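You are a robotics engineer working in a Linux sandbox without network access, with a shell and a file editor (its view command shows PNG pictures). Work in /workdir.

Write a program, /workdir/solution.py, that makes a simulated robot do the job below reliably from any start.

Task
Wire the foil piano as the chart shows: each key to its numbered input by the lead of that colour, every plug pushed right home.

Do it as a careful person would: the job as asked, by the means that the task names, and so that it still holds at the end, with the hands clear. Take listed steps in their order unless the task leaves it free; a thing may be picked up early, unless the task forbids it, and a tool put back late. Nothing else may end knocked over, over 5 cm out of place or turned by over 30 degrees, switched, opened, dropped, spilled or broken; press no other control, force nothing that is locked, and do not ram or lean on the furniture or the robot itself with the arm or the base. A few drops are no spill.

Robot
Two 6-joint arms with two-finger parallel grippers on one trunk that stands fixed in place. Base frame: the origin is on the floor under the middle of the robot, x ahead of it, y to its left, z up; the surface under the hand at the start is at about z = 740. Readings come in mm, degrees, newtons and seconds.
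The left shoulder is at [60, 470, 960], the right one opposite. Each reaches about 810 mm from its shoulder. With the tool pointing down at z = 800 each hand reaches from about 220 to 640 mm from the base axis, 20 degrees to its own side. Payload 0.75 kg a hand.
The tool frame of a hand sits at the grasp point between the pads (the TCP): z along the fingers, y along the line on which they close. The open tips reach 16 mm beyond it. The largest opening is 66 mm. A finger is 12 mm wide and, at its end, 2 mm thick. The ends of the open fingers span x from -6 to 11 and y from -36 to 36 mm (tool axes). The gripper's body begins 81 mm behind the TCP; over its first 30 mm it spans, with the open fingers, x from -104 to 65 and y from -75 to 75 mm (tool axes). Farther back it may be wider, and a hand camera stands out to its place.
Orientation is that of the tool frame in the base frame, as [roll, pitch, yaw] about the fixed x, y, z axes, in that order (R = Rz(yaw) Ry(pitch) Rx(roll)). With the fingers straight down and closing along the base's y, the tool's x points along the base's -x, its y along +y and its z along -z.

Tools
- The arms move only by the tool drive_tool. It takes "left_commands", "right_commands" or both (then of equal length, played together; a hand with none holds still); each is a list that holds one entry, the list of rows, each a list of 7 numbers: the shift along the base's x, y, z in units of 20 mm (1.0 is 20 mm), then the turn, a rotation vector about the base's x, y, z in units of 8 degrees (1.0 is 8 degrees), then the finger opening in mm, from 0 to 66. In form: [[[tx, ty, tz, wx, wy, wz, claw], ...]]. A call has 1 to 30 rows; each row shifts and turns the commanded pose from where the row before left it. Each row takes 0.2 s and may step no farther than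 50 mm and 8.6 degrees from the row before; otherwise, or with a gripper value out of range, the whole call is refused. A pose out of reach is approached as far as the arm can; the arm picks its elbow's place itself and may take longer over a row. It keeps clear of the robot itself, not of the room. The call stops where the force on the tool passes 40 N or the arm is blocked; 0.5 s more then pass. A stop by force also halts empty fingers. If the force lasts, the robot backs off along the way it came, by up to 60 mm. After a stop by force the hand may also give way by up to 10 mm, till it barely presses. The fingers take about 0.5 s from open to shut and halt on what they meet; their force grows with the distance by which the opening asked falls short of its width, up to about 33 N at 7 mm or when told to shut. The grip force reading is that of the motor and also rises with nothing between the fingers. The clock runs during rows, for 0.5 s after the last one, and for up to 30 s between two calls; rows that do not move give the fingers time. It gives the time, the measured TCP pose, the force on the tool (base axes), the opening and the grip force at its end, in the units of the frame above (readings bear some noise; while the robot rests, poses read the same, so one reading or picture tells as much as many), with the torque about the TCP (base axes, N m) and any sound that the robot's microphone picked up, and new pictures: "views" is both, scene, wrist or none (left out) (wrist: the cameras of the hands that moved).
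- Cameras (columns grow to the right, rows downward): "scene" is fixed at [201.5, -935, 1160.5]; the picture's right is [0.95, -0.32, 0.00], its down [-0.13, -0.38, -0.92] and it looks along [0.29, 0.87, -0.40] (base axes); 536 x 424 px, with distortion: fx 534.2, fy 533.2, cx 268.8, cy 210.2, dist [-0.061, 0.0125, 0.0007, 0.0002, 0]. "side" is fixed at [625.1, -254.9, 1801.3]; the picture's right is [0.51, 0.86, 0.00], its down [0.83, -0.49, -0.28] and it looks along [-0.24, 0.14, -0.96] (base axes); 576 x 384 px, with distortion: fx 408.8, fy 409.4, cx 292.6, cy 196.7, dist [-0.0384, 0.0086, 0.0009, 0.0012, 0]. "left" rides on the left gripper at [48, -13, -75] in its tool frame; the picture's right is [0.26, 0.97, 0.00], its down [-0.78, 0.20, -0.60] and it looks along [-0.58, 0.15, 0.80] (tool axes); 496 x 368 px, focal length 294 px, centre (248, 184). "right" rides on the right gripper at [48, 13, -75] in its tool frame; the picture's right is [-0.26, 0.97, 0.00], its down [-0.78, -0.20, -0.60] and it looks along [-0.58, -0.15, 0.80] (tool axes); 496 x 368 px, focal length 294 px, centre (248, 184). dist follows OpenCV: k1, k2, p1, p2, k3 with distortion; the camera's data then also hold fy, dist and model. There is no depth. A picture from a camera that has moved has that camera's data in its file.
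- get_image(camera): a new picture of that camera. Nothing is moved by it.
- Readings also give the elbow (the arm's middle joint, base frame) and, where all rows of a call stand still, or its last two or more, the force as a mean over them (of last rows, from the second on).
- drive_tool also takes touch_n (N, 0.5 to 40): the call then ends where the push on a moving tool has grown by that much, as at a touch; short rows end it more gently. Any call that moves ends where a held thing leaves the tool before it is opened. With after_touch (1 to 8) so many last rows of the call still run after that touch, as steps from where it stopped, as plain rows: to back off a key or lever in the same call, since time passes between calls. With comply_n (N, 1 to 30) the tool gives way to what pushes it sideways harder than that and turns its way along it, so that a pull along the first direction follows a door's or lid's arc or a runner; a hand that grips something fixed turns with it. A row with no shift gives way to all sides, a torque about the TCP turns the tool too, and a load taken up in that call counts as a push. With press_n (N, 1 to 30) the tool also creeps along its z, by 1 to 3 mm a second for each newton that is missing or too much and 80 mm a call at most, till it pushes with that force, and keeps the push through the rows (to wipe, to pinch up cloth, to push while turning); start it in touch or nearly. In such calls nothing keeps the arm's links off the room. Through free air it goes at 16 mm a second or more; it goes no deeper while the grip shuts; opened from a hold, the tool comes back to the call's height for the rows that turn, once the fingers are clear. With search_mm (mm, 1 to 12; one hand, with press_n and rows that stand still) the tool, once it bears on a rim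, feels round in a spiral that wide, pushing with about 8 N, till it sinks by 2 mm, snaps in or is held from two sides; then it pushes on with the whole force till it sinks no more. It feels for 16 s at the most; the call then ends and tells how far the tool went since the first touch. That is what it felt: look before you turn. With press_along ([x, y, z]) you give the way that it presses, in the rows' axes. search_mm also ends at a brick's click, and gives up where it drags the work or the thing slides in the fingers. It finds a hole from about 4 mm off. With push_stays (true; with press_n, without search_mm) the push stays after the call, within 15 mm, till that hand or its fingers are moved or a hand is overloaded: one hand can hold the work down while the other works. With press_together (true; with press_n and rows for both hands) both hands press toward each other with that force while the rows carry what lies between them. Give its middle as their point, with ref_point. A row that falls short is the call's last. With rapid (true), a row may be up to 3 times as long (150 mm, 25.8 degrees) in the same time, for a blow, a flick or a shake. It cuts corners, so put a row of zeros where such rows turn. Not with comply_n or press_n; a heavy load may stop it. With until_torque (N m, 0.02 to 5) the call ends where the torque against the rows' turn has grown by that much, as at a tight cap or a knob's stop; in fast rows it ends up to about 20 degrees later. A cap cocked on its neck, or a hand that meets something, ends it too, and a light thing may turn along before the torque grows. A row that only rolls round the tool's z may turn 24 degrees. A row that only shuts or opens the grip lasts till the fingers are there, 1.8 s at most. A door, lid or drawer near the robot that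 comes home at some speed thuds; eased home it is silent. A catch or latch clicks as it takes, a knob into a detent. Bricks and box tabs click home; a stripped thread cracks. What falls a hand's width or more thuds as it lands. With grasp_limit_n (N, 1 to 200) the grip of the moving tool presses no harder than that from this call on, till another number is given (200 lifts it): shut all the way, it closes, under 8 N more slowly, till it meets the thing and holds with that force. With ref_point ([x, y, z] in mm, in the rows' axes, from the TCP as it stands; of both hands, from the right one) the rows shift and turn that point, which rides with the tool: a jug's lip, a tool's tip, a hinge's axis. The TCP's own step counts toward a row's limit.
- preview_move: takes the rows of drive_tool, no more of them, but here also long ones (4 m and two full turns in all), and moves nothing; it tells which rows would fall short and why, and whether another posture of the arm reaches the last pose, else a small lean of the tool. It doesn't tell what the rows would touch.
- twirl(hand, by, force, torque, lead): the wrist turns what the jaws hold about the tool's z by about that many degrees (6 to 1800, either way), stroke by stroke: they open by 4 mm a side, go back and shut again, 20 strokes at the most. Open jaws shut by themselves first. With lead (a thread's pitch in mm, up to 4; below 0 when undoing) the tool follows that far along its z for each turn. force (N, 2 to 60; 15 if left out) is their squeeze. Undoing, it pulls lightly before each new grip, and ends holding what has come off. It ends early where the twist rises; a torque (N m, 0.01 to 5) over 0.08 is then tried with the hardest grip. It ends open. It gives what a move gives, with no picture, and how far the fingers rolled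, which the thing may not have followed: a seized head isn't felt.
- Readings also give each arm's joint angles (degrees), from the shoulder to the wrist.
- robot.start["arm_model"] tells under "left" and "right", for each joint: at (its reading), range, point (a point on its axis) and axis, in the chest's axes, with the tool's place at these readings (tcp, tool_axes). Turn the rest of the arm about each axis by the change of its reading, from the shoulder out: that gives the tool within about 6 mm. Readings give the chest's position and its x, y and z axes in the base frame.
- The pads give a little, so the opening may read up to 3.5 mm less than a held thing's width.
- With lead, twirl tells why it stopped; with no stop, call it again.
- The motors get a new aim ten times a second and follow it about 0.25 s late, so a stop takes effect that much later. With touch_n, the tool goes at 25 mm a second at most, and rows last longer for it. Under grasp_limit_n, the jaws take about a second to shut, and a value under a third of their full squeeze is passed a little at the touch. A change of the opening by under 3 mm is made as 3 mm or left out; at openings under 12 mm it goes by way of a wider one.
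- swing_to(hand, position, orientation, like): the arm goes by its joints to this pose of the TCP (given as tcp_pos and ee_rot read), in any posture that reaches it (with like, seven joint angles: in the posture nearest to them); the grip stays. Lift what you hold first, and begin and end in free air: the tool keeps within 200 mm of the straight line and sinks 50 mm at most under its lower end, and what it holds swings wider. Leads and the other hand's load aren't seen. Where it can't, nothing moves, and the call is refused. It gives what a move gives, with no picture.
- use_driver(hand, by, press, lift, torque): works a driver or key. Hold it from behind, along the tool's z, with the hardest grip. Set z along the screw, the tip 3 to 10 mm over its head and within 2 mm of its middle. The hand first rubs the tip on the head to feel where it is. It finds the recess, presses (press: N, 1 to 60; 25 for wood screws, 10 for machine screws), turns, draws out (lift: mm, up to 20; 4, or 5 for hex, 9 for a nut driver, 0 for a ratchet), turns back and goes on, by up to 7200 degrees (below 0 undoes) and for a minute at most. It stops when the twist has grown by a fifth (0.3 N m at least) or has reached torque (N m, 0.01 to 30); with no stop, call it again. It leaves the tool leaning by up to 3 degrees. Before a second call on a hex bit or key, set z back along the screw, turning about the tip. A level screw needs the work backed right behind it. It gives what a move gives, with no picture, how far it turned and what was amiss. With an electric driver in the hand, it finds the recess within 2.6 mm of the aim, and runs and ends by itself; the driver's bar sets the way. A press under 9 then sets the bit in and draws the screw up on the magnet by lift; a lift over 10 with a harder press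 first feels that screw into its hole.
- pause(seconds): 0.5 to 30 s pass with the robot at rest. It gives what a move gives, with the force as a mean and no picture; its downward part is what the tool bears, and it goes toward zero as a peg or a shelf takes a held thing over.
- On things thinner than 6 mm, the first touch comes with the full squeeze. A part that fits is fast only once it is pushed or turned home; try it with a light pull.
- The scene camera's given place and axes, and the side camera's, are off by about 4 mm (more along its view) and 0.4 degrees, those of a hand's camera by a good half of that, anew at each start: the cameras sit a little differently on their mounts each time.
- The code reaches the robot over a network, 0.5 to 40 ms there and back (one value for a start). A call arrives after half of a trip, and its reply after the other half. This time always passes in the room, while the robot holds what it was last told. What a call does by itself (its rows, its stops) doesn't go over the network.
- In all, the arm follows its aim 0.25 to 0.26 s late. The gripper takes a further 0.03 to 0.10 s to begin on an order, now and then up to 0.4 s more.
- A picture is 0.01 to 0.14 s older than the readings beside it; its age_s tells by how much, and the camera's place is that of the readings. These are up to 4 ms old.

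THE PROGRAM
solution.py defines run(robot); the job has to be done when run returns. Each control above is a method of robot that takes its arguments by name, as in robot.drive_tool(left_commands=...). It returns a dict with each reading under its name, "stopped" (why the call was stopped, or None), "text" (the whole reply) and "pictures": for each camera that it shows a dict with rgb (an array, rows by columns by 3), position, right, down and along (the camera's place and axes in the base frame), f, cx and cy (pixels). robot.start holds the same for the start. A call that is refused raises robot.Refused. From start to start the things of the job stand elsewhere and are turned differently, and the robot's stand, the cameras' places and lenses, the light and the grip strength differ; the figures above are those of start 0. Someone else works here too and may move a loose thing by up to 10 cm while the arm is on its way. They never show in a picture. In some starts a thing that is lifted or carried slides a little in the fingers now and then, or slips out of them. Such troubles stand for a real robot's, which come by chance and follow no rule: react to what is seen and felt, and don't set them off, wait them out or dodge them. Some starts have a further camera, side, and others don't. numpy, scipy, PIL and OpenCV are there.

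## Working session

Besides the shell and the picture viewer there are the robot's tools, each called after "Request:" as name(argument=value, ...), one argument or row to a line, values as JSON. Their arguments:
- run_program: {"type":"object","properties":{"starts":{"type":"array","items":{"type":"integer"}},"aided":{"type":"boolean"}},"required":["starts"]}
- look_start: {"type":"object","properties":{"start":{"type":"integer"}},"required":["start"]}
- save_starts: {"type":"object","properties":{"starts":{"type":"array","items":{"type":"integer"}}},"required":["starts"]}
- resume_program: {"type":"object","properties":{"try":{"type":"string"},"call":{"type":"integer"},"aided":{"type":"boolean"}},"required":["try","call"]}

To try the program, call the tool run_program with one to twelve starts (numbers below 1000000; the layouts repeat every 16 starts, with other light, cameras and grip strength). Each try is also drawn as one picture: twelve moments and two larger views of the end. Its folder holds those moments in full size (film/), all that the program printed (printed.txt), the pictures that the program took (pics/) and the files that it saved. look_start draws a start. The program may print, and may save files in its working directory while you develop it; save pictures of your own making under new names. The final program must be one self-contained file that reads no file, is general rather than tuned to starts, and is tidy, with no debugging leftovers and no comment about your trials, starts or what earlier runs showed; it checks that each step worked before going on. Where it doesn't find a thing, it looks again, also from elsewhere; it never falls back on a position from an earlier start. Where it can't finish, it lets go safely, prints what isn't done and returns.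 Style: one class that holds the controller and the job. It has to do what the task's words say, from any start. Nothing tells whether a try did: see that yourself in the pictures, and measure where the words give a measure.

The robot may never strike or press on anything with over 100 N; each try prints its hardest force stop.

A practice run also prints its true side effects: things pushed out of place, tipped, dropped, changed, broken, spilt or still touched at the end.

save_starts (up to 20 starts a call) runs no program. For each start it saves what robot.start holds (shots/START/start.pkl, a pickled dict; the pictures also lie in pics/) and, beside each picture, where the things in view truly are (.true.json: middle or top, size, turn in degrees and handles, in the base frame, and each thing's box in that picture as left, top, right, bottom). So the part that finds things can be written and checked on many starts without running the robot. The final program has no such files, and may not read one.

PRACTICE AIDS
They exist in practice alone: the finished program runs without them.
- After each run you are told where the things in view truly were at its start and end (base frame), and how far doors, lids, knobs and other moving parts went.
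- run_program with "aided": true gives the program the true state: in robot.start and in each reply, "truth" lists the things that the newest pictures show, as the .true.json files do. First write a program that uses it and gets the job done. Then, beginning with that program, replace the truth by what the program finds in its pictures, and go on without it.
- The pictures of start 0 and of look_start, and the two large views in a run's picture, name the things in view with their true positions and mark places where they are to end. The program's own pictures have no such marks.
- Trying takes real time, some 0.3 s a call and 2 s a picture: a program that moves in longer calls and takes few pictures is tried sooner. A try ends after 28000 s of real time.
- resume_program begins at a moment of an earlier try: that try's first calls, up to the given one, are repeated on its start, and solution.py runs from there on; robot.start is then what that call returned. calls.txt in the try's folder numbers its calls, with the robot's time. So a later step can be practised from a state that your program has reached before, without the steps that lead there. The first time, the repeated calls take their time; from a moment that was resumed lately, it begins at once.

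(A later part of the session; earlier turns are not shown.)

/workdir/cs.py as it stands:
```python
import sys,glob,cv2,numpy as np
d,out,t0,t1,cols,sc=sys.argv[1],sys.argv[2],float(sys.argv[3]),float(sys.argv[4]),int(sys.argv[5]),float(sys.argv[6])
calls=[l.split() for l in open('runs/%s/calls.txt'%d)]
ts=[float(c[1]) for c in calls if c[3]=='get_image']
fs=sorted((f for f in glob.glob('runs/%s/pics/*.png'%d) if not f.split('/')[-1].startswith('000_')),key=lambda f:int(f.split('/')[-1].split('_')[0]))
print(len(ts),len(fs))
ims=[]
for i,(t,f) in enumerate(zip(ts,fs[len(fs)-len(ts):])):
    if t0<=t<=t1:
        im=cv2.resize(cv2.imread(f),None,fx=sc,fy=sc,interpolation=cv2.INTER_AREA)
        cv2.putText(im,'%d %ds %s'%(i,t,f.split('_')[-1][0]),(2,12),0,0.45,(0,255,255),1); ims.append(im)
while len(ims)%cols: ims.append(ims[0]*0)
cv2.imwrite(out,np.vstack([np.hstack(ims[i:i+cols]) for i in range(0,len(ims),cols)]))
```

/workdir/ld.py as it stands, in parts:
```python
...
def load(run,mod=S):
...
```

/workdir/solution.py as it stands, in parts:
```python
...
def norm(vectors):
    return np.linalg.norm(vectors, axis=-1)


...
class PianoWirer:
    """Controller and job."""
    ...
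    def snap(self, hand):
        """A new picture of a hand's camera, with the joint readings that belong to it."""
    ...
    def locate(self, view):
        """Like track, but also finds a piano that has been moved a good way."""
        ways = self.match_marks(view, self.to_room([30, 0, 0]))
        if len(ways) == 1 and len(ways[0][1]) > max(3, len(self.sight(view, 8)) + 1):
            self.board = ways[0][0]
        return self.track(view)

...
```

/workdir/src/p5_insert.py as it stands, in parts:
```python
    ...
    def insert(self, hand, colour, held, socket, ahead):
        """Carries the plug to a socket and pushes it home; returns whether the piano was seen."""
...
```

```bash
cd /workdir && sed -n 1200,1564p solution.py
```

```text
        axes = turn(2, yaw) @ turn(1, 180) @ turn(0, skew) @ turn(1, -lean)
        return self.to_room(SOCKETS[socket]) + above * UP - axes @ tip, axes

    def plug_yaw(self, hand, socket, tip, pin):
        """The handiest yaw for pushing the plug in, or None if the hand doesn't reach."""
        def cost(yaw):
            return (wrap(yaw - self.board[2]) / 60) ** 2 + sum(
                self.strain(hand, *self.plug_pose(socket, tip, pin, yaw, above))
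                for above in (-14, 45))
        yaw = min(range(-180, 180, 10), key=cost)
        return yaw if cost(yaw) < np.inf else None

    def lean_for(self, hand, socket):
        """A lean of the plug with which this hand can serve a socket, or None."""
        if self.swivel_spot(hand, socket) is None:
            return None
        for lean in (30, 34, 38):
            pins = turn(1, lean + np.array([-6, 3])) @ UP
            if all(self.plug_yaw(hand, socket, PADS + 30 * pin, pin) is not None for pin in pins):
                return lean
        return None

    def handicap(self, hand, socket):
        """How ill a hand is suited to serve a socket; a failure at it counts one."""
        far = norm(self.to_room(SOCKETS[socket]) - self.shoulder[hand])
        lean = self.lean_for(hand, socket)
        return far / 100 + (100 if lean is None else lean / 8) + self.failures[hand, socket]

    def server(self, holder, socket):
        """The hand that is to serve a socket with a plug that holder has picked up."""
        return min(SIDE, key=lambda hand: self.handicap(hand, socket) + (hand != holder))

    def fit_to_push(self, hand, held, socket):
        """Whether a plug sits in the fingers so that they can push it in."""
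        if held is None:
            return False
        room = BODY_HALF - max((FINGER_OUTLINE[1:3] - held.middle) @ held.pin)
        return (10 < held.lean < 47 and -3 < room < 12
                and self.plug_yaw(hand, socket, held.tip, held.pin) is not None)

    def offset(self, hand, held, socket):
        """The way from the pin's tip to the mouth of a socket; its z is how deep the pin is in."""
        place, axes = self.pose(hand)
        return self.to_room(SOCKETS[socket]) - place - axes @ held.tip

    def engaged(self, hand, colour, socket):
        """The held plug if it is seen to be upright with its pin in the socket, else None."""
        held = self.held_plug(hand, colour, sunk=True)
        if held is None:
            return None
        off, upright = self.offset(hand, held, socket), (self.pose(hand)[1] @ held.pin)[2] < -0.96
        return held if upright and norm(off[:2]) < 7 and 3.5 < off[2] < 18 else None

    def enter(self, hand, held, socket, yaw, ahead):
        """Lowers the pin into the socket as far as it goes freely, feeling for the hole."""
        place, axes = self.plug_pose(socket, held.tip, held.pin, yaw)
        aim = ahead * turn(2, yaw)[:, 0]
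        for _ in range(3):
            self.follow(hand, [(place + aim + 11 * UP, axes)])
            self.settle(hand, place + aim + 7 * UP, axes, 0.7)
            self.follow(hand, [(place + aim + 3 * UP, axes)], 3)
            self.friction = self.force
            self.lower(hand, place + aim - 14 * UP, axes, 4)
            off = self.offset(hand, held, socket) + aim
            if off[2] > 1.5 or norm(off[:2]) < 2:
                break
        if off[2] < 5:
            self.send(hand, np.zeros((10, 6)), press_n=5, search_mm=5, press_along=[0, 0, -1])
            self.play[hand] = np.zeros(6)

    def push(self, hand, held, socket, yaw, pushes):
        """Presses and rocks the plug until it snaps, slips in the fingers or keels over."""
        upright = self.plug_pose(socket, held.tip, held.pin, yaw)[1]
        start, heard = self.offset(hand, held, socket), set(self.heard)
        for force, forward, sideways in pushes:
            rock = turn(2, yaw) @ turn(1, forward) @ turn(0, sideways) @ turn(2, -yaw)
            self.bear(hand, held.tip, rock @ upright, self.friction + force * UP)
            off = self.offset(hand, held, socket)
            if self.heard != heard or off[2] > 17.5 or norm((off - start)[:2]) > 5.5:
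                break

    def pull(self, hand, held, socket):
        """Pulls the held plug out of its socket; returns whether it came."""
        for force in (6, 10, 13, 16, 19, 21):
            self.bear(hand, held.tip, self.pose(hand)[1], -force * UP)
            if self.offset(hand, held, socket)[2] < 6:
                place, axes = self.pose(hand)
                self.follow(hand, [(place + 15 * UP, axes)], 5)
                break
        if not self.holding(hand) or self.offset(hand, held, socket)[2] >= 6:
            return False
        self.forget(socket)
        return True

    def standing_out(self, hand, socket, yaw):
        """How far a plug stands out, seen at a slant from a side where no cord hides its foot."""
        self.grip[hand], rough = 24.0, []
        for more in (0, 35, -35, 70, -70):
            options = []
            for aside, tilt in itertools.product((0, -15, 15), (38, 32)):
                axes = facing(yaw + more + aside, tilt)
                options.append((abs(aside) / 10 - tilt / 5,
                                self.to_room(SOCKETS[socket]) - axes @ FOOT_IN_VIEW, axes))
            pose = self.easiest(hand, options)
            if pose is None:
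                continue
            self.travel(hand, *pose, 0 if norm(pose[0] - self.pose(hand)[0]) < 40 else 900)
            view = self.snap(hand)
            self.track(view)
            foot = self.foot(view, socket)
            gap = self.gap(view, socket, foot)
            if gap is None and self.emptied(view, socket):
                break
            if gap is not None and foot is not None:
                return gap
            rough += [] if gap is None else [gap + 0.7]
        return min(rough, default=3.0)

    def seat(self, hand, colour, held, socket, yaw):
        """Pushes an engaged plug home and lets go; takes a new hold while it is seen to stand out.

        A plug that can't be pushed flush has a cord under its shoulder and is pulled out again.
        """
        for flush in FLUSH:
            if "snap" not in self.heard:
                self.push(hand, held, socket, yaw, PUSHES)
            if "snap" in self.heard:
                self.push(hand, held, socket, yaw, LAST_PUSHES)
            for _ in range(2):
                self.bear(hand, held.tip, self.pose(hand)[1], 0.2 * self.force)
            if (self.holding(hand) and "snap" not in self.heard and socket not in self.filled
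                    and not self.engaged(hand, colour, socket)):
                return
            self.let_go(hand)
            self.filled[socket] = colour
            gap = self.standing_out(hand, socket, yaw)
            if gap < flush:
                self.home.add(socket)
            if socket in self.home or socket not in self.filled:
                return
            held = self.regrip(hand, colour, socket, yaw, np.clip(gap, 0, 9))
            if held is None:
                return
        if not self.pull(hand, held, socket):
            self.let_go(hand)

    def regrip(self, hand, colour, socket, yaw, gap):
        """Takes hold of a plug that stands out of its socket by gap; None if that fails.

        If the fingers meet no plug there, it has fallen out.
        """
        self.lean = 30
        pin = turn(1, self.lean) @ UP
        place, axes = self.plug_pose(socket, PADS + 30 * pin, pin, yaw, gap + BODY_HALF - PIN_TIP)
        self.grip[hand] = 22.0
        if norm(self.pose(hand)[0] - place) > 70:
            self.park(OTHER[hand])
            self.travel(hand, place - 50 * axes[:, 2], axes, 890)
        self.settle(hand, place - 30 * axes[:, 2], axes, 1.5)
        self.follow(hand, [(place, axes)], 8)
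        self.settle(hand, place, axes, 1.0)
        self.set_grip(hand, 0)
        if self.reading[hand + "_opening"] < PLUG_RADIUS and socket not in self.home:
            self.forget(socket)
        held = self.engaged(hand, colour, socket)
        if held is None:
            self.let_go(hand)
        return held

    def take_seated(self, socket):
        """Takes hold of the plug in a socket; returns the hand, the plug and the yaw, or None."""
        pin = turn(1, 30) @ UP
        for hand in sorted(SIDE, key=lambda hand: self.handicap(hand, socket)):
            yaw = self.plug_yaw(hand, socket, PADS + 30 * pin, pin)
            if yaw is not None and socket in self.filled:
                held = self.regrip(hand, self.filled[socket], socket, yaw, 1)
                if held:
                    self.friction = np.zeros(3)
                    return hand, held, yaw
        return None

    def insert(self, hand, colour, held, socket, ahead):
        """Carries the plug to a socket and pushes it home; returns whether the piano was seen."""
        yaw = self.plug_yaw(hand, socket, held.tip, held.pin)
        for back, above, tilt in ((60, 75, 28), (100, 110, 20), (20, 55, 20)):
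            pin = turn(1, min(held.lean, tilt)) @ UP
            place, axes = self.plug_pose(socket, held.tip, pin, yaw, above)
            self.travel(hand, place - back * turn(2, yaw)[:, 0], axes, 875)
            if self.locate(self.snap(hand)):
                break
        else:
            return False
        if self.travel(hand, *self.plug_pose(socket, held.tip, held.pin, yaw, 18), 0):
            lean, held = held.lean, self.held_plug(hand, colour)
            if held and (abs(held.lean - lean) < 8 or self.fit_to_push(hand, held, socket)):
                self.track(held.view)
                self.heard.clear()
                self.enter(hand, held, socket, yaw, ahead)
                if "snap" in self.heard or self.engaged(hand, colour, socket):
                    self.seat(hand, colour, held, socket, yaw)
        if self.grip[hand] == 0:
            place, axes = self.pose(hand)
            self.follow(hand, [(place + 35 * UP, axes)], 5)
        return True

    def unplug(self, socket):
        """Pulls a lead's first plug out again and lifts the lead; returns the hand or None."""
        self.check_piano("right")
        taken = self.take_seated(socket)
        if taken is None:
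            return None
        hand, held, _ = taken
        if self.pull(hand, held, socket):
            self.hoist(hand, self.to_room(SOCKETS[socket]))
            return hand
        self.let_go(hand)
        return None

    # ---------------------------------------------------------------- the job

    def fetch(self, colour, socket):
        """Tries to pick up a plug of a colour, by preference with a hand that can serve the socket.

        Returns the hand, or None if no plug is found within reach.
        """
        hands_on = {hand: self.server(hand, socket) != hand for hand in SIDE}

        def drawback(choice):
            plug, hand = choice
            return (2 * hands_on[hand] + sum(norm(plug.middle - place) < 15 for place in self.tried)
                    + 4 * (1 - plug.quality) + norm(plug.middle - self.shoulder[hand]) / 1000)

        for plugs in self.loose_plugs(colour):
            for plug, hand in sorted(itertools.product(plugs, SIDE), key=drawback):
                if self.grasp_pose(hand, plug.middle, plug.pin):
                    plug = self.examine(hand, colour, plug)
                    if plug and self.grasp_pose(hand, plug.middle, plug.pin):
                        self.pick(hand, plug)
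                        return hand
        return None

    def serve(self, hand, colour, socket):
        """Swivels the held plug as far as needed and plugs it in.

        A plug that is swivelled too far has to be put down, so each failure shortens the swivel.
        """
        spot = self.swivel_spot(hand, socket)
        lean = min(40, self.lean_for(hand, socket) + 4 * self.failures[hand, socket])
        if self.anchor(colour) is not None:
            self.hoist(hand, self.to_room([-110, spot[0], 0]), self.board[2] + 180 + spot[1],
                       self.anchor(colour))
        margins, aims = [24, 16, 9], [-1.5, 1.5, 0]
        while aims and self.holding(hand):
            held = self.held_plug(hand, colour)
            if held is None:
                place, axes = self.pose(hand)
                self.follow(hand, [(place + 15 * UP, turn(2, 15 * SIDE[hand]) @ axes)])
                held = self.held_plug(hand, colour)
            if self.fit_to_push(hand, held, socket):
                if not self.insert(hand, colour, held, socket, aims.pop()):
                    return
            elif held and margins and lean + 5 < held.lean < 115:
                self.swivel(hand, held, spot, lean, margins.pop())
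            else:
                return

    def connect(self, colour, socket, hand=None):
        """Gets a plug of a colour into a socket, beginning with one that hand may hold already."""
        fresh, misses, self.tried = self.anchor(colour) is None, 0, []
        for _ in range(9):
            hand = hand if hand and self.holding(hand) else self.fetch(colour, socket)
            if hand is None:
                break
            if not self.holding(hand):
                misses += 1
                if misses == 3 and self.anchor(colour) is not None:
                    break
                continue
            if colour in self.caught:
                self.draw_out(hand, self.caught.pop(colour))
            if fresh:
                self.lay_out(hand, colour)
                fresh = False
            if self.holding(hand) and self.server(hand, socket) != hand:
                self.lay_down(hand, OTHER[hand], colour)
                self.failures[OTHER[hand], socket] += 0.3
                continue
            if self.holding(hand) and self.lean_for(hand, socket):
                self.serve(hand, colour, socket)
            if socket in self.filled:
                break
            self.failures[hand, socket] += 1
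            if self.holding(hand):
                self.lay_down(hand, self.server(hand, socket), colour)
            self.check_piano(hand)

    def wire(self, colour, key, socket):
        """Plugs in both ends of a lead, and starts anew if the second plug can't be had."""
        holder = None
        for last in (False, True):
            if key not in self.filled:
                self.connect(colour, key, holder)
            if key in self.filled and socket not in self.filled:
                self.connect(colour, socket)
            if key not in self.filled or socket in self.filled or last:
                return
            holder = self.unplug(key)

    def inspect(self):
        """Looks at each plug anew, and pushes those again that aren't seen to be home."""
        self.check_piano("right")
        for socket in sorted(self.home, key=lambda socket: SOCKETS[socket, 1]):
            hand = min(SIDE, key=lambda hand: self.handicap(hand, socket))
            self.park(OTHER[hand])
            if self.standing_out(hand, socket, self.board[2]) > max(FLUSH):
                self.home.discard(socket)
        for socket in sorted(set(self.filled) - self.home):
            colour, taken = self.filled[socket], self.take_seated(socket)
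            if taken:
                hand, held, yaw = taken
                self.heard = {"snap"}
                self.seat(hand, colour, held, socket, yaw)
                if socket not in self.filled:
                    self.connect(colour, socket, hand)

    def work(self):
        if not self.get_bearings():
            print("The piano wasn't found.")
            return
        wiring = self.read_chart()
        if wiring is None:
            print("The chart couldn't be read.")
            return
        self.survey()
        order = sorted(wiring, key=lambda colour: abs(self.to_board(self.lying[colour].middle)[1])
                       if colour in self.lying else np.inf)
        for _ in range(3):
            for colour in order:
                if self.reading["clock"] < PATIENCE:
                    self.wire(colour, *wiring[colour])
            self.inspect()
            if len(self.home) == len(SOCKETS):
                break

    def run(self):
        """Does the job, takes the hands out of the way and tells what is left undone."""
        try:
            self.work()
        except self.robot.Refused as refusal:
            print(f"A move was refused: {refusal}")
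        for hand in SIDE:
            if self.grip[hand] == 0:
                place, axes = self.pose(hand)
                self.lower(hand, np.r_[place[:2], TABLE_Z + 10], axes, 5)
                self.let_go(hand)
            self.park(hand)
        undone = [name for socket, name in enumerate(SOCKET_NAMES) if socket not in self.home]
        if undone:
            print("Not done: no plug is seen to be home in socket " + ", ".join(undone))
        else:
            print("All ten plugs are home.")


def run(robot):
    PianoWirer(robot).run()
```

```bash
cd /workdir && python cs.py 037_start7010 v/a.png 130 700 8 0.40; ls runs/037_start7010/film; cat shots/7010/pics/000_side.true.json | python -c "
import json,sys
d=json.load(sys.stdin)
for t in (d if isinstance(d,list) else d.get('things',d)):
    print(str(t)[:200])
"
```

```text
192 192
00_0s.png
01_54s.png
02_113s.png
03_229s.png
04_372s.png
05_595s.png
06_873s.png
07_1080s.png
08_1329s.png
09_1723s.png
10_2124s.png
11_2507s.png
{'name': 'red patch lead', 'centre': [457.0, 213.0, 743.0], 'corners': [[372.0, 203.0, 746.0], [384.0, 164.0, 746.0], [520.0, 211.0, 742.0], [506.0, 257.0, 742.0]], 'top_z': 746.0, 'box': [201, 293, 2
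{'name': 'red plug', 'centre': [350.0, 194.0, 746.0], 'size': [12.0, 12.0, 51.0], 'yaw': 113.0, 'tilt': 90, 'foot_top_z': [740.0, 752.0], 'box': [255, 312, 273, 317]}
{'name': 'red plug', 'centre': [362.0, 155.0, 746.0], 'size': [12.0, 12.0, 51.0], 'yaw': 112.0, 'tilt': 90, 'foot_top_z': [740.0, 752.0], 'box': [257, 298, 275, 302]}
{'name': 'yellow patch lead', 'centre': [514.0, 9.0, 743.0], 'corners': [[429.0, -8.0, 746.0], [573.0, -15.0, 742.0], [578.0, 30.0, 742.0], [430.0, 32.0, 746.0]], 'top_z': 746.0, 'box': [215, 218, 260
{'name': 'yellow plug', 'centre': [406.0, 32.0, 746.0], 'size': [12.0, 12.0, 51.0], 'yaw': 89.0, 'tilt': 90, 'foot_top_z': [740.0, 752.0]}
{'name': 'yellow plug', 'centre': [405.0, -8.0, 746.0], 'size': [12.0, 12.0, 51.0], 'yaw': 89.0, 'tilt': 90, 'foot_top_z': [740.0, 752.0]}
{'name': 'green patch lead', 'centre': [534.0, 279.0, 744.0], 'corners': [[446.0, 290.0, 746.0], [453.0, 245.0, 747.0], [601.0, 271.0, 743.0], [586.0, 315.0, 742.0]], 'top_z': 748.0, 'box': [169, 303,
{'name': 'green plug', 'centre': [423.0, 287.0, 746.0], 'size': [12.0, 12.0, 51.0], 'yaw': 97.0, 'tilt': 90, 'foot_top_z': [740.0, 753.0], 'box': [218, 334, 236, 341]}
{'name': 'green plug', 'centre': [430.0, 240.0, 747.0], 'size': [12.0, 12.0, 51.0], 'yaw': 101.0, 'tilt': 88, 'foot_top_z': [738.0, 755.0], 'box': [222, 316, 240, 323]}
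{'name': 'blue patch lead', 'centre': [444.0, -517.0, 744.0], 'corners': [[356.0, -512.0, 746.0], [501.0, -554.0, 742.0], [511.0, -514.0, 744.0], [369.0, -473.0, 746.0]], 'top_z': 746.0, 'box': [301, 
{'name': 'blue plug', 'centre': [346.0, -466.0, 746.0], 'size': [12.0, 12.0, 51.0], 'yaw': 74.0, 'tilt': 90, 'foot_top_z': [739.0, 754.0], 'box': [338, 117, 349, 125]}
{'name': 'blue plug', 'centre': [334.0, -505.0, 746.0], 'size': [12.0, 12.0, 51.0], 'yaw': 72.0, 'tilt': 90, 'foot_top_z': [739.0, 753.0], 'box': [343, 108, 356, 118]}
{'name': 'purple patch lead', 'centre': [388.0, -447.0, 743.0], 'corners': [[308.0, -425.0, 746.0], [428.0, -497.0, 742.0], [452.0, -455.0, 742.0], [321.0, -384.0, 746.0]], 'top_z': 746.0, 'box': [333
{'name': 'purple plug', 'centre': [301.0, -372.0, 746.0], 'size': [12.0, 12.0, 51.0], 'yaw': 59.0, 'tilt': 90, 'foot_top_z': [740.0, 752.0], 'box': [343, 146, 352, 155]}
{'name': 'purple plug', 'centre': [289.0, -412.0, 746.0], 'size': [12.0, 12.0, 51.0], 'yaw': 56.0, 'tilt': 90, 'foot_top_z': [740.0, 752.0], 'box': [349, 134, 359, 147]}
{'name': 'foil piano', 'centre': [438.0, -179.0, 766.0], 'size': [280.0, 280.0, 52.0], 'yaw': -87.0, 'tilt': 0, 'foot_top_z': [740.0, 792.0], 'box': [226, 134, 341, 244]}
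```

View /workdir/v/a.png

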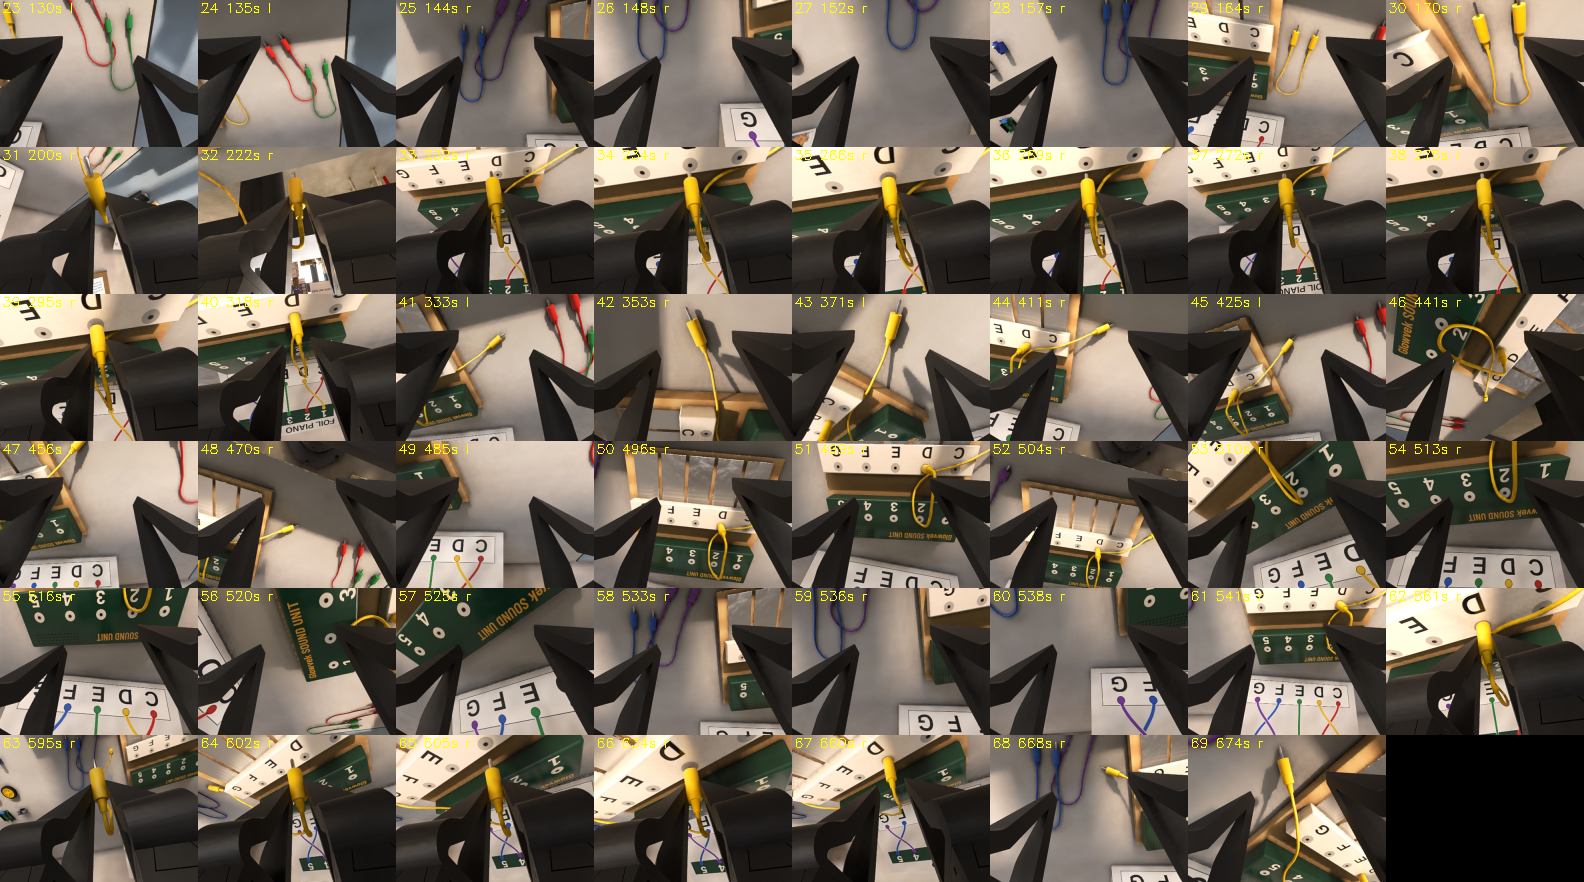

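```bash
cd /workdir && python rebuild.py 037 7010 2>&1 | tail -3; python - <<'E'
import pickle,numpy as np,sys
sys.path.insert(0,'.')
S,L=pickle.load(open('runs/037_start7010/log.pkl','rb'))
print(len(L), L[0].keys())
E
awk '$2>540 && $2<640' runs/037_start7010/calls.txt | tr '\n' ';' | cut -c1-2500
```

```text
       -0.15899936, -0.00739211]), 'right': array([-0.74867395, -0.07092172,  0.09803663,  0.91518037,  0.15165066,
        1.14231732,  1.1141976 , -0.94800975, -2.87966604, -0.00433389,
       -0.28249761,  0.01743156])}
192 dict_keys(['hand', 'rgb', 'focal', 'centre', 'joints', 'opening', 'gray', 'eye', 'n', 'call', 'filled', 'board', 'truth', 'grip'])
222 541.5 s drive_tool;223 541.5 s get_image;224 546.7 s drive_tool;225 548.5 s drive_tool;226 550.0 s drive_tool;227 551.3 s drive_tool;228 552.6 s drive_tool;229 554.5 s drive_tool;230 555.8 s drive_tool;231 557.1 s drive_tool;232 558.4 s drive_tool;233 560.0 s drive_tool;234 561.3 s drive_tool;235 561.3 s get_image;236 563.6 s drive_tool;237 565.3 s drive_tool;238 567.0 s drive_tool;239 568.8 s drive_tool;240 570.5 s drive_tool;241 572.2 s drive_tool;242 582.9 s drive_tool;243 594.8 s drive_tool;244 595.1 s get_image;245 602.3 s drive_tool;246 602.3 s get_image;247 605.0 s drive_tool;248 605.0 s get_image;249 607.1 s drive_tool;250 608.4 s drive_tool;251 609.7 s drive_tool;252 611.0 s drive_tool;253 612.3 s drive_tool;254 613.7 s drive_tool;255 615.2 s drive_tool;256 616.4 s drive_tool;257 617.6 s drive_tool;258 634.9 s drive_tool;259 634.9 s get_image;260 637.3 s drive_tool;261 639.0 s drive_tool;
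```

```bash
cd /workdir && cat > pm.py <<'E'
# pm.py RUN START : piano pose picture by picture
import sys,glob,json,pickle,cv2,numpy as np,importlib.util
from types import SimpleNamespace
run,start=sys.argv[1:3]; d='runs/%s_start%s'%(run,start)
sp=importlib.util.spec_from_file_location('m',d+'/solution.py'); m=importlib.util.module_from_spec(sp); sp.loader.exec_module(m)
S,L=pickle.load(open(d+'/log.pkl','rb'))
fs=sorted((f for f in glob.glob(d+'/pics/*.png') if not f.split('/')[-1].startswith('000_')),key=lambda f:int(f.split('/')[-1].split('_')[0]))
ts=[float(l.split()[1]) for l in open(d+'/calls.txt') if 'get_image' in l]
class R:
    start=pickle.load(open('shots/%s/start.pkl'%start,'rb')); i=0
    def get_image(r,camera):
        f=fs[r.i]
        return {'pictures':{camera:dict(json.load(open(f[:-3]+'json')),rgb=cv2.imread(f)[...,::-1].copy())}}
r=R(); w=m.PianoWirer(r)
for k,v in S.items(): setattr(w,k,v)
last=w.board.copy()
for i in range(23,len(fs)):
    r.i=i; v=w.snap('left' if 'left' in fs[i] else 'right')
    ok=w.locate(v)
    if ok and (np.linalg.norm((w.board-last)[:2])>2.5 or abs(w.board[2]-last[2])>1):
        print(i,ts[i],np.round(w.board,1)); last=w.board.copy()
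E
python pm.py 037 7010
```

```text
36 269.9 [ 437.9 -183.8    3. ]
129 1604.2 [ 437.1 -183.5    2. ]
142 1828.6 [ 449.7 -174.3   -2. ]
```

```bash
cd /workdir && python cs.py 037_start7010 v/a.png 1590 1900 5 0.62; awk '$2>1700 && $2<1835' runs/037_start7010/calls.txt | awk '{printf "%s:%s%s ",$1,$2,($4=="get_image"?"*":"")}'
```

```text
192 192
757:1704.0 758:1710.5 759:1711.7 760:1713.0 761:1713.0* 762:1715.6 763:1715.6* 764:1722.9 765:1724.2 766:1730.5 767:1730.5* 768:1737.3 769:1743.8 770:1746.1 771:1747.6 772:1747.6* 773:1751.5 774:1753.0 775:1753.0* 776:1755.2 777:1755.2* 778:1760.7 779:1762.8 780:1764.3 781:1765.7 782:1767.0 783:1768.3 784:1769.6 785:1770.9 786:1772.3 787:1773.9 788:1775.2 789:1776.9 790:1778.3 791:1779.6 792:1780.9 793:1782.2 794:1783.5 795:1784.8 796:1786.2 797:1787.5 798:1788.9 799:1790.8 800:1792.1 801:1793.4 802:1794.7 803:1796.0 804:1797.3 805:1798.7 806:1800.2 807:1801.5 808:1803.1 809:1804.6 810:1805.9 811:1807.2 812:1808.5 813:1809.8 814:1811.1 815:1812.7 816:1814.8 817:1820.7 818:1823.3 819:1825.1 820:1828.6 821:1828.6* 822:1831.4 823:1832.9 824:1832.9* 
```

View /workdir/v/a.png

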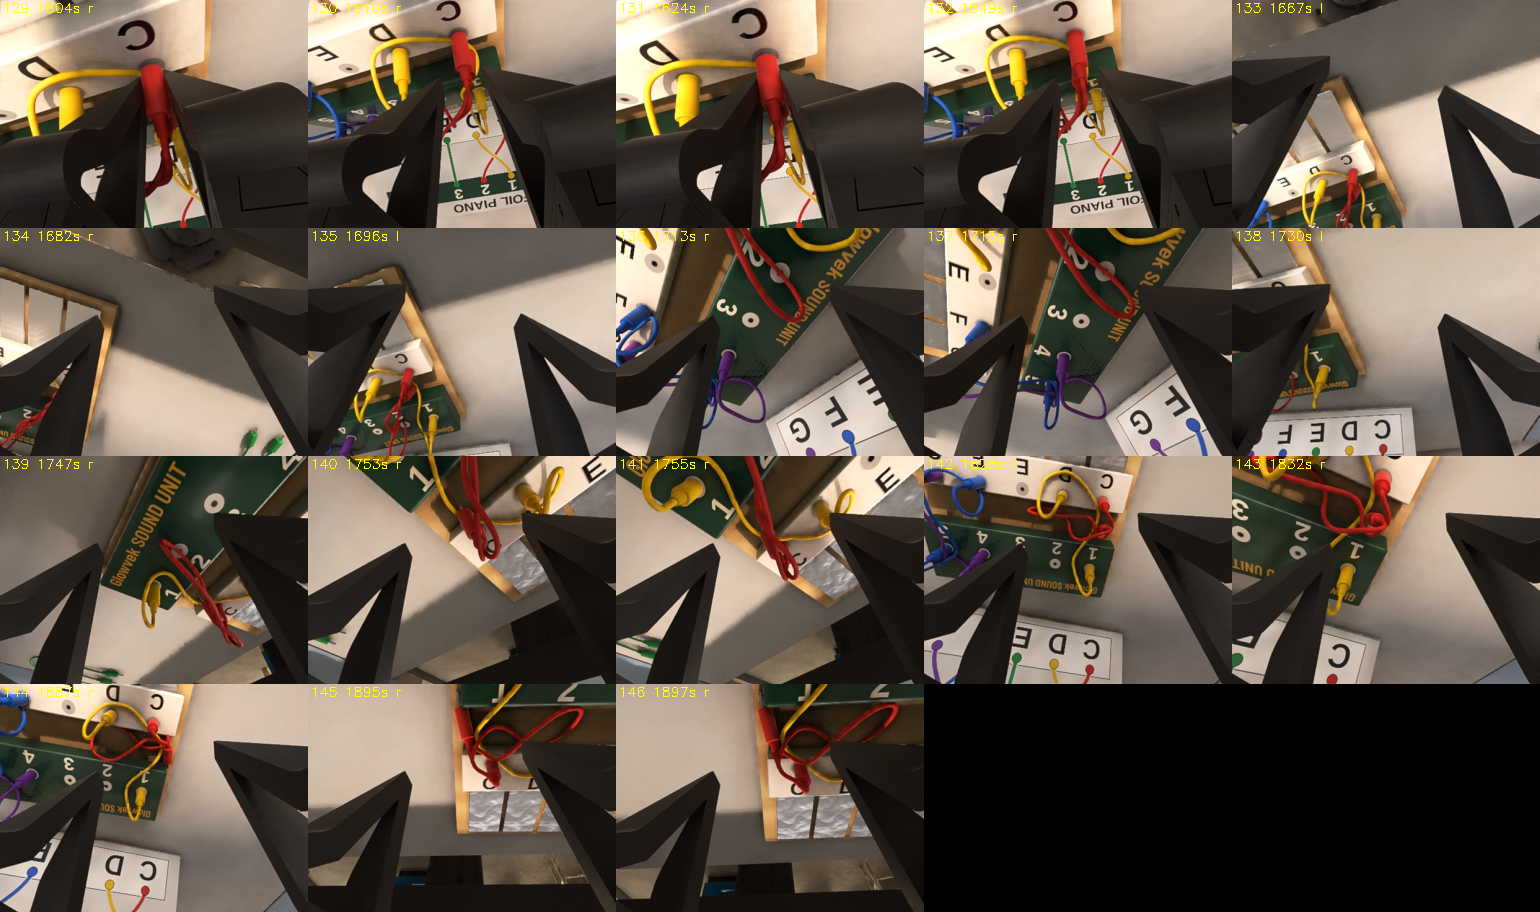

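```bash
cd /workdir && cat mkx.py && cat src/x_res.py && cat src/dev.py | head -120 && cat mk.sh fin.py | head -60
```

```text
# mkx.py RUN START VIEW seconds 'code' : solution.py that goes on from the state at that logged view
import sys,pickle,os,numpy as np
run,start,n,secs,code=sys.argv[1:6]
st,L=pickle.load(open('runs/%s_start%s/log.pkl'%(run,start),'rb')); v=L[int(n)]
st['filled']=v['filled']; st['board']=v['board']; st['home']=set(v['filled'])
s0=pickle.load(open('shots/0/start.pkl','rb')); s0={k:x for k,x in s0.items() if k!='truth'}
s0['pictures']={k:{a:b for a,b in p.items() if a!='rgb'} for k,p in s0['pictures'].items()}
os.system('./mk.sh')
x=open('src/x_res.py').read().replace("CFG=json.load(open('/workdir/exp.json')) if os.path.exists('/workdir/exp.json') else CFG_","CFG=%r\nSTATE=%r"%({'for':float(secs),'code':code},pickle.dumps((st,s0)).hex()))
open('solution.py','a').write(x); print('call',v['call'])

import json,os
CFG=json.load(open('/workdir/exp.json')) if os.path.exists('/workdir/exp.json') else CFG_
class Exp(Dev):
    def __init__(s,robot):
        st,start=pickle.loads(bytes.fromhex(STATE))
        class R:
            Refused=robot.Refused
            def __getattr__(r,k): return getattr(robot,k)
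        r=R(); r.start=start; super().__init__(r); s.__dict__.update(st)
        s.reading.update(robot.pause(seconds=0.5))
        global CAP; CAP=s.reading['clock']+CFG['for']
    def run(s): exec(CFG['code'],globals(),{'s':s})


import pickle, time, traceback
np.set_printoptions(precision=1, suppress=True, linewidth=200)
CAP=3600
class Stop(Exception): pass
class Dev(PianoWirer):
    def __init__(s, robot):
        super().__init__(robot); s.log=[]; s.truth=robot.start.get('truth'); s.calls=0; s.lines=[]; s.piano=None; s.raw=[]
        class W:
            Refused=robot.Refused
            def __getattr__(w,k): return getattr(robot,k)
            def get_image(w,**kw):
                r=robot.get_image(**kw); s.calls+=1; s.truth=r.get('truth')
                for t in s.truth or []:
                    if 'piano' in t['name']: s.piano=t
                return r
            def drive_tool(w,**kw):
                if s.reading['clock']>CAP: raise Stop()
                r=robot.drive_tool(**kw); s.calls+=1
                h_='left' if 'left_commands' in kw else 'right'
                s.raw.append((s.calls,h_,kw,{k[len(h_)+1:]:v for k,v in r.items() if k.startswith(h_+'_')},r['stopped'],getattr(s,'tag',None)))
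                h=[l for l in r['text'].split('\n') if 'heard' in l or 'went since' in l]
                if (r['stopped'] and 'touch_n' not in kw) or h: s.say('   drive',str(r['stopped'])[:110],h)
                return r
        s.robot=W()
    def say(s,*a):
        s.lines.append('%d/%d t%d '%(s.calls,len(s.log)-1,s.reading['clock'])+' '.join('%.1f'%x if isinstance(x,float) else str(x) for x in a))
    def snap(s,hand):
        v=super().snap(hand); v.truth=s.truth; v.n=len(s.log); v.call=s.calls; v.filled=dict(s.filled); v.grip=s.grip[hand]; v.board=None if s.board is None else np.array(s.board); s.log.append(v); return v
    def mark(s): s.say('mark', s.board, s.error)
    def true_plug(s,colour,near):
        if not (s.truth and s.piano): return None
        c=np.r_[s.piano['centre'][:2],0]; B=turn(2,s.piano['yaw']+90)
        T=[((np.array(t['centre'])-c)@B,t) for t in s.truth if t['name']==colour+' plug']
        return min(T,key=lambda a:norm(a[0]-near)) if T else None
    def seated(s,colour,socket,gap):
        t=s.true_plug(colour,SOCKETS[socket])
        s.say('SEATED',colour,SOCKET_NAMES[socket],*((t[0]-SOCKETS[socket],'tilt',t[1]['tilt'],'piano',s.piano['centre'][:2],s.piano['yaw']+90) if t else ()),'mine',s.board,'gap',gap)
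    def state(s,tag,hand,held,socket,want):
        place,axes=s.pose(hand); Y=turn(2,bearing(-want[:,0]))
        s.say('     ',tag,'tip',(place+axes@held.tip-s.to_room(SOCKETS[socket]))@Y,'rot',Rotation.from_matrix(axes@want.T).as_rotvec(True)@Y,'F',np.array(s.reading[hand+'_wrist_force'])@Y,'op',s.reading[hand+'_opening'])
    def probe(s,tag,hand,colour,plug,socket):
        if plug is None: return s.say(tag,hand,'NONE',s.reading[hand+'_opening'])
        place,axes=s.pose(hand)
        if hasattr(plug,'lean'):
            m,p=place+axes@plug.middle,axes@plug.pin; txt='lean %.1f mid %s op %.1f'%(plug.lean,plug.middle,s.reading[hand+'_opening'])
            if tag=='hover': txt+=' yaw %.0f'%wrap(bearing(-axes[:,0])-s.board[2])
        else: m,p=plug.middle,plug.pin; txt='at %s yaw %.0f slope %.0f'%(s.to_board(m),wrap(bearing(p)-s.board[2]),np.degrees(np.arcsin(p[2])))
        me=s.to_board(m+2*p); t=s.true_plug(colour,me)
        if t:
            txt+=' | err %s tilt %.0f true %s'%(me-t[0],np.degrees(np.arccos(-p[2])),t[1]['tilt'])
            if tag in('at','stuck'): txt='true-sock %s'%(t[0]-SOCKETS[socket])+txt[txt.index(' |'):]
        if tag=='picked' and s.piano: txt+=' piano %s %s'%(s.piano['centre'][:2],s.piano['yaw']+90)
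        s.say(tag,hand[0],'q %.2f'%plug.quality,txt)
    def peek(s,hand,colour,held,socket):
        if s.robot.start.get('truth'): s.snap(hand); s.probe('at',hand,colour,held,socket)
    def save(s):
        st={k:getattr(s,k) for k in ('error','board','mount','shoulder','filled','white','former_boards','labels')}
        L=[dict(vars(v)) for v in s.log]
        for v in L: v['rgb']=v['gray']=None
        pickle.dump((st,L),open('log.pkl','wb')); pickle.dump(s.raw,open('raw.pkl','wb')); open('trace.txt','w').write('\n'.join(s.lines)+'\n')
def run(robot):
    s=globals().get('Exp',Dev)(robot); t0=time.process_time()
    try: s.run()
    except Stop: pass
    except Exception: s.say(traceback.format_exc()); print('EXC')
    finally:
        print('filled',len(s.filled),'heard',s.heard,'calls',s.calls,'pics',len(s.log),'cpu %.0f'%(time.process_time()-t0),'clock',s.reading['clock']); s.save()
#!/bin/sh
cd /workdir; cat src/p[0-9]_*.py src/${1:-dev}.py > solution.py
import glob,re,ast
src=''.join(open(f).read() for f in sorted(glob.glob('/workdir/src/p[0-9]_*.py')))
out=[l for l in src.split('\n') if not re.match(r'\s*(else: )?self\.(say|probe|mark|state|seated)\(',l)]
txt='\n'.join(out).rstrip('\n')+'\n\n\ndef run(robot):\n    PianoWirer(robot).run()\n'
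ast.parse(txt)
open('/workdir/solution.py','w').write(txt)
for i,l in enumerate(txt.split('\n'),1):
    if len(l)>100: print('long',i,len(l),l.strip()[:80])
t=ast.parse(txt)
for f in ast.walk(t):
    if isinstance(f,ast.FunctionDef):
        st={n.id for n in ast.walk(f) if isinstance(n,ast.Name) and isinstance(n.ctx,ast.Store)}|{a.arg for a in f.args.args}
        ld={n.id for n in ast.walk(f) if isinstance(n,ast.Name) and isinstance(n.ctx,ast.Load)}
        u=st-ld-{'_','self'}
        if u: print('unused',f.name,u)
        if len(re.findall(r'\b'+f.name+r'\b',txt))<2: print('uncalled',f.name)
for n in t.body:
    if isinstance(n,ast.Assign):
        for m in ast.walk(n.targets[0]):
            if isinstance(m,ast.Name) and len(re.findall(r'\b'+m.id+r'\b',txt))<2: print('unused const',m.id)
print(len(txt.split('\n')),'lines')
```

```bash
cd /workdir && python mkx.py 037 7010 141 400 '
s.filled={1:"yellow",5:"yellow",4:"purple",8:"purple",3:"blue",9:"blue",0:"red"}; s.board=np.array([437.1,-183.5,2.0])
s.grip["right"]=66.
v=s.snap("right"); P=s.plugs_in(v,"red")
for p in P: s.probe("seen","right","red",p,6)
s.pick("right",P[0]); s.snap("right")
for c,h,kw,r,st,_ in s.raw:
    rows=np.array(kw[h+"_commands"][0]); p=s.to_board(r["tcp_pos"])
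    print(c,"shift",rows[:,:3].sum(0)*20,"grip",rows[-1,6],kw.get("touch_n"),"at",p,"F",np.array(r["wrist_force"]),"op",r["opening"],str(st)[:60])
print("\n".join(s.lines))
'
```

```text
call 777
```

Request:
resume_program(
  try="037_start7010",
  call=777,
  aided=true,
)

```text
start 7010: the program ran to its end; ended at 1777 s after 13 calls; force stops 0; side effects: none; picture: runs/039_start7010/film.png
truly, at the start (base frame, mm): red patch lead middle [457.0, 213.0, 743.0]; red plug middle [350.0, 194.0, 746.0], turned 113.0 degrees; red plug middle [362.0, 155.0, 746.0], turned 112.0 degrees; yellow patch lead middle [514.0, 9.0, 743.0]; yellow plug middle [406.0, 32.0, 746.0], turned 89.0 degrees; yellow plug middle [405.0, -8.0, 746.0], turned 89.0 degrees; green patch lead middle [534.0, 279.0, 744.0]; green plug middle [423.0, 287.0, 746.0], turned 97.0 degrees; green plug middle [430.0, 240.0, 747.0], turned 101.0 degrees; blue patch lead middle [444.0, -517.0, 744.0]; blue plug middle [346.0, -466.0, 746.0], turned 74.0 degrees; blue plug middle [334.0, -505.0, 746.0], turned 72.0 degrees; purple patch lead middle [388.0, -447.0, 743.0]; purple plug middle [301.0, -372.0, 746.0], turned 59.0 degrees; purple plug middle [289.0, -412.0, 746.0], turned 56.0 degrees; foil piano middle [438.0, -179.0, 766.0], turned -87.0 degrees
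truly, at the end (base frame, mm): red patch lead middle [475.0, -105.0, 823.0]; red plug middle [419.0, -82.0, 792.0], turned -153.0 degrees; red plug middle [440.0, -94.0, 781.0], turned 34.0 degrees; yellow patch lead middle [455.0, -110.0, 807.0]; yellow plug middle [510.0, -77.0, 804.0], turned -72.0 degrees; yellow plug middle [422.0, -132.0, 792.0], turned 77.0 degrees; green patch lead middle [532.0, 281.0, 743.0]; green plug middle [423.0, 287.0, 746.0], turned 97.0 degrees; green plug middle [427.0, 242.0, 746.0], turned 107.0 degrees; blue patch lead middle [467.0, -254.0, 815.0]; blue plug middle [520.0, -277.0, 804.0], turned -59.0 degrees; blue plug middle [427.0, -232.0, 792.0], turned 101.0 degrees; purple patch lead middle [519.0, -261.0, 821.0]; purple plug middle [517.0, -227.0, 804.0], turned 38.0 degrees; purple plug middle [429.0, -282.0, 792.0], turned 97.0 degrees; foil piano middle [435.0, -181.0, 766.0], turned -87.0 degrees
2 shift [-65.4  33.6 -46.9] grip 23.0 8 at [-37.7 115.7 832.7] F [0.1 0.1 0.8] op 22.8 None
3 shift [ 0.7 -0.7 -2.7] grip 23.0 8 at [-39.1 111.3 815.4] F [ 3.9  3.5 -1.9] op 22.8 None
4 shift [-1.9  4.   0.5] grip 23.0 None at [-41.  115.4 816.4] F [ 2.7  3.2 -0.5] op 22.8 None
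5 shift [ 3.5 -4.6 -6.4] grip 23.0 None at [-40.5 114.6 816.6] F [ 0.2  1.6 -0.3] op 22.8 None
6 shift [ 1.6  0.8 -4.7] grip 23.0 None at [-40.  115.4 816.5] F [-1.2 -0.9  0.9] op 22.8 None
7 shift [-0.8 -2.3  2.7] grip 23.0 None at [-39.8 114.4 815.1] F [ 1.4  1.6 -0.5] op 22.8 None
8 shift [ -0.9  -1.7 -26.5] grip 23.0 5 at [-40.5 112.6 796.2] F [0.  0.4 1.1] op 22.8 None
9 shift [0. 0. 0.] grip 0.0 None at [-41.1 111.9 796.1] F [-3.2 -1.2  4.4] op 0.0 None
10 shift [0. 0. 0.] grip 23.0 None at [-41.5 112.  796.2] F [ 0.3  1.2 -0.9] op 23.1 None
11 shift [ 1.5  5.2 65.5] grip 23.0 None at [-39.6 110.9 842.2] F [-0.1  0.3 -2. ] op 23.1 None
1/0 t1756 seen r q 0.64 at [-42.6 115.  783. ] yaw 142 slope -9 | err [-33.3  16.5  -9.3] tilt 81 true 1
1/0 t1756 seen r q 0.61 at [ 23.6  87.6 771.4] yaw 144 slope -0 | err [ 14.   -6.9 -28.6] tilt 90 true 23
8/0 t1771    lowered by 1.6 raised -3.2 aside 0
9/0 t1772    missed 0.0 0.0
filled 7 heard set() calls 12 pics 2 cpu 1 clock 1776.7
```

```bash
cd /workdir && python mkx.py 037 7010 141 400 '
s.filled={1:"yellow",5:"yellow",4:"purple",8:"purple",3:"blue",9:"blue",0:"red"}; s.board=np.array([437.1,-183.5,2.0])
s.grip["right"]=66.
v=s.snap("right"); P=s.plugs_in(v,"red")
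s.pick("right",P[1]); s.snap("right")
for c,h,kw,r,st,_ in s.raw:
    rows=np.array(kw[h+"_commands"][0]); p=s.to_board(r["tcp_pos"])
    print(c,"sh",np.round(rows[:,:3].sum(0)*20),"g",rows[-1,6],kw.get("touch_n"),"at",np.round(p),"F",np.round(r["wrist_force"]),"op",r["opening"],str(st)[:40])
'
```

```text
call 777
```

Request:
resume_program(
  try="037_start7010",
  call=777,
)

```text
start 7010: the program ran to its end; ended at 1812 s after 40 calls; force stops 0; side effects: none; picture: runs/040_start7010/film.png
truly, at the start (base frame, mm): red patch lead middle [457.0, 213.0, 743.0]; red plug middle [350.0, 194.0, 746.0], turned 113.0 degrees; red plug middle [362.0, 155.0, 746.0], turned 112.0 degrees; yellow patch lead middle [514.0, 9.0, 743.0]; yellow plug middle [406.0, 32.0, 746.0], turned 89.0 degrees; yellow plug middle [405.0, -8.0, 746.0], turned 89.0 degrees; green patch lead middle [534.0, 279.0, 744.0]; green plug middle [423.0, 287.0, 746.0], turned 97.0 degrees; green plug middle [430.0, 240.0, 747.0], turned 101.0 degrees; blue patch lead middle [444.0, -517.0, 744.0]; blue plug middle [346.0, -466.0, 746.0], turned 74.0 degrees; blue plug middle [334.0, -505.0, 746.0], turned 72.0 degrees; purple patch lead middle [388.0, -447.0, 743.0]; purple plug middle [301.0, -372.0, 746.0], turned 59.0 degrees; purple plug middle [289.0, -412.0, 746.0], turned 56.0 degrees; foil piano middle [438.0, -179.0, 766.0], turned -87.0 degrees
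truly, at the end (base frame, mm): red patch lead middle [489.0, -94.0, 805.0]; red plug middle [420.0, -82.0, 792.0], turned -151.0 degrees; red plug middle [462.0, -88.0, 780.0], turned 28.0 degrees; yellow patch lead middle [457.0, -106.0, 805.0]; yellow plug middle [510.0, -77.0, 804.0], turned -73.0 degrees; yellow plug middle [422.0, -132.0, 792.0], turned 77.0 degrees; green patch lead middle [532.0, 281.0, 743.0]; green plug middle [423.0, 287.0, 746.0], turned 97.0 degrees; green plug middle [427.0, 242.0, 746.0], turned 107.0 degrees; blue patch lead middle [467.0, -254.0, 815.0]; blue plug middle [520.0, -277.0, 804.0], turned -59.0 degrees; blue plug middle [427.0, -232.0, 792.0], turned 101.0 degrees; purple patch lead middle [519.0, -261.0, 821.0]; purple plug middle [517.0, -227.0, 804.0], turned 39.0 degrees; purple plug middle [429.0, -282.0, 792.0], turned 96.0 degrees; foil piano middle [435.0, -181.0, 766.0], turned -87.0 degrees
[ 27.  85. 808.] F [ 2.  3. -1.] op 22.8 None
11 sh [  0.   7. -10.] g 23.0 8 at [ 31.  89. 809.] F [-4. -3.  2.] op 22.8 None
12 sh [-1.  2. -7.] g 23.0 None at [ 33.  92. 808.] F [-0. -1.  5.] op 22.4 None
13 sh [-2. -5. -4.] g 23.0 None at [ 32.  91. 808.] F [ 1. -0.  7.] op 23.1 None
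14 sh [-3.  5.  6.] g 23.0 None at [ 32.  91. 808.] F [5. 1. 6.] op 22.8 None
15 sh [ -2.  -3. -13.] g 23.0 None at [ 31.  91. 808.] F [ 0. -1. 11.] op 23.1 None
16 sh [-2. -0. -2.] g 23.0 None at [ 32.  91. 808.] F [ 2.  0. 14.] op 22.8 None
17 sh [ -4.   0. -33.] g 23.0 5 at [ 31.  91. 808.] F [-3. -2.  1.] op 22.8 stopped in row 3 (right hand): the force
18 sh [ 3.  1. 20.] g 23.0 None at [ 31.  91. 819.] F [-1. -1. -1.] op 22.8 None
19 sh [ -6.  -8. -13.] g 23.0 8 at [ 26.  86. 808.] F [ 3.  4. -1.] op 22.8 None
20 sh [-1. -2. -4.] g 23.0 None at [ 25.  85. 806.] F [3. 4. 0.] op 22.8 None
21 sh [-1. -1. -4.] g 23.0 None at [ 24.  84. 803.] F [3. 4. 0.] op 22.8 None
22 sh [-0. -0. -5.] g 23.0 None at [ 23.  82. 803.] F [-2. -1.  1.] op 22.8 None
23 sh [ 1.  1. -1.] g 23.0 None at [ 24.  83. 804.] F [-3. -3.  0.] op 22.8 None
24 sh [ 1.  1. -0.] g 23.0 None at [ 25.  84. 804.] F [-3. -2.  1.] op 22.8 None
25 sh [ -3.  -0. -27.] g 23.0 5 at [ 25.  84. 799.] F [-2. -1.  4.] op 22.8 stopped in row 4 (right hand): the force
26 sh [ -4.  -2. -28.] g 23.0 5 at [ 25.  84. 799.] F [-3. -2.  5.] op 22.8 stopped in row 3 (right hand): the force
27 sh [ 2.  2. 20.] g 23.0 None at [ 25.  83. 807.] F [ 1.  0. -2.] op 22.8 None
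28 sh [  3.  11. -12.] g 23.0 8 at [ 32.  95. 810.] F [-4. -3. -0.] op 22.8 None
29 sh [ 4. -3. -7.] g 23.0 None at [ 32.  96. 808.] F [-4. -5.  4.] op 22.8 None
30 sh [-1. -4. -6.] g 23.0 None at [ 33.  97. 807.] F [-3. -1. 10.] op 22.0 None
31 sh [ 2. -3. -1.] g 23.0 None at [ 33.  97. 808.] F [-4. -1.  8.] op 22.8 None
32 sh [ 1. -1.  7.] g 23.0 None at [ 33.  97. 807.] F [1. 3. 7.] op 22.8 None
33 sh [ -3.  -3. -14.] g 23.0 None at [ 33.  97. 808.] F [-3. -1. 12.] op 22.8 None
34 sh [ -1.  -5. -31.] g 23.0 5 at [ 32.  96. 808.] F [-3. -3.  1.] op 22.8 stopped in row 3 (right hand): the force
35 sh [ 5. 10. -8.] g 23.0 None at [ 40. 106. 808.] F [-4. -3.  8.] op 22.0 None
36 sh [0. 0. 0.] g 0.0 None at [ 41. 107. 808.] F [-3. -3.  6.] op 1.8 None
37 sh [0. 0. 0.] g 23.0 None at [ 40. 106. 808.] F [-0. -1.  1.] op 22.8 None
38 sh [ 4. -0. 64.] g 23.0 None at [ 40. 108. 851.] F [ 0. -0. -1.] op 22.8 None
filled 7 heard set() calls 39 pics 2 cpu 1 clock 1812.0
```

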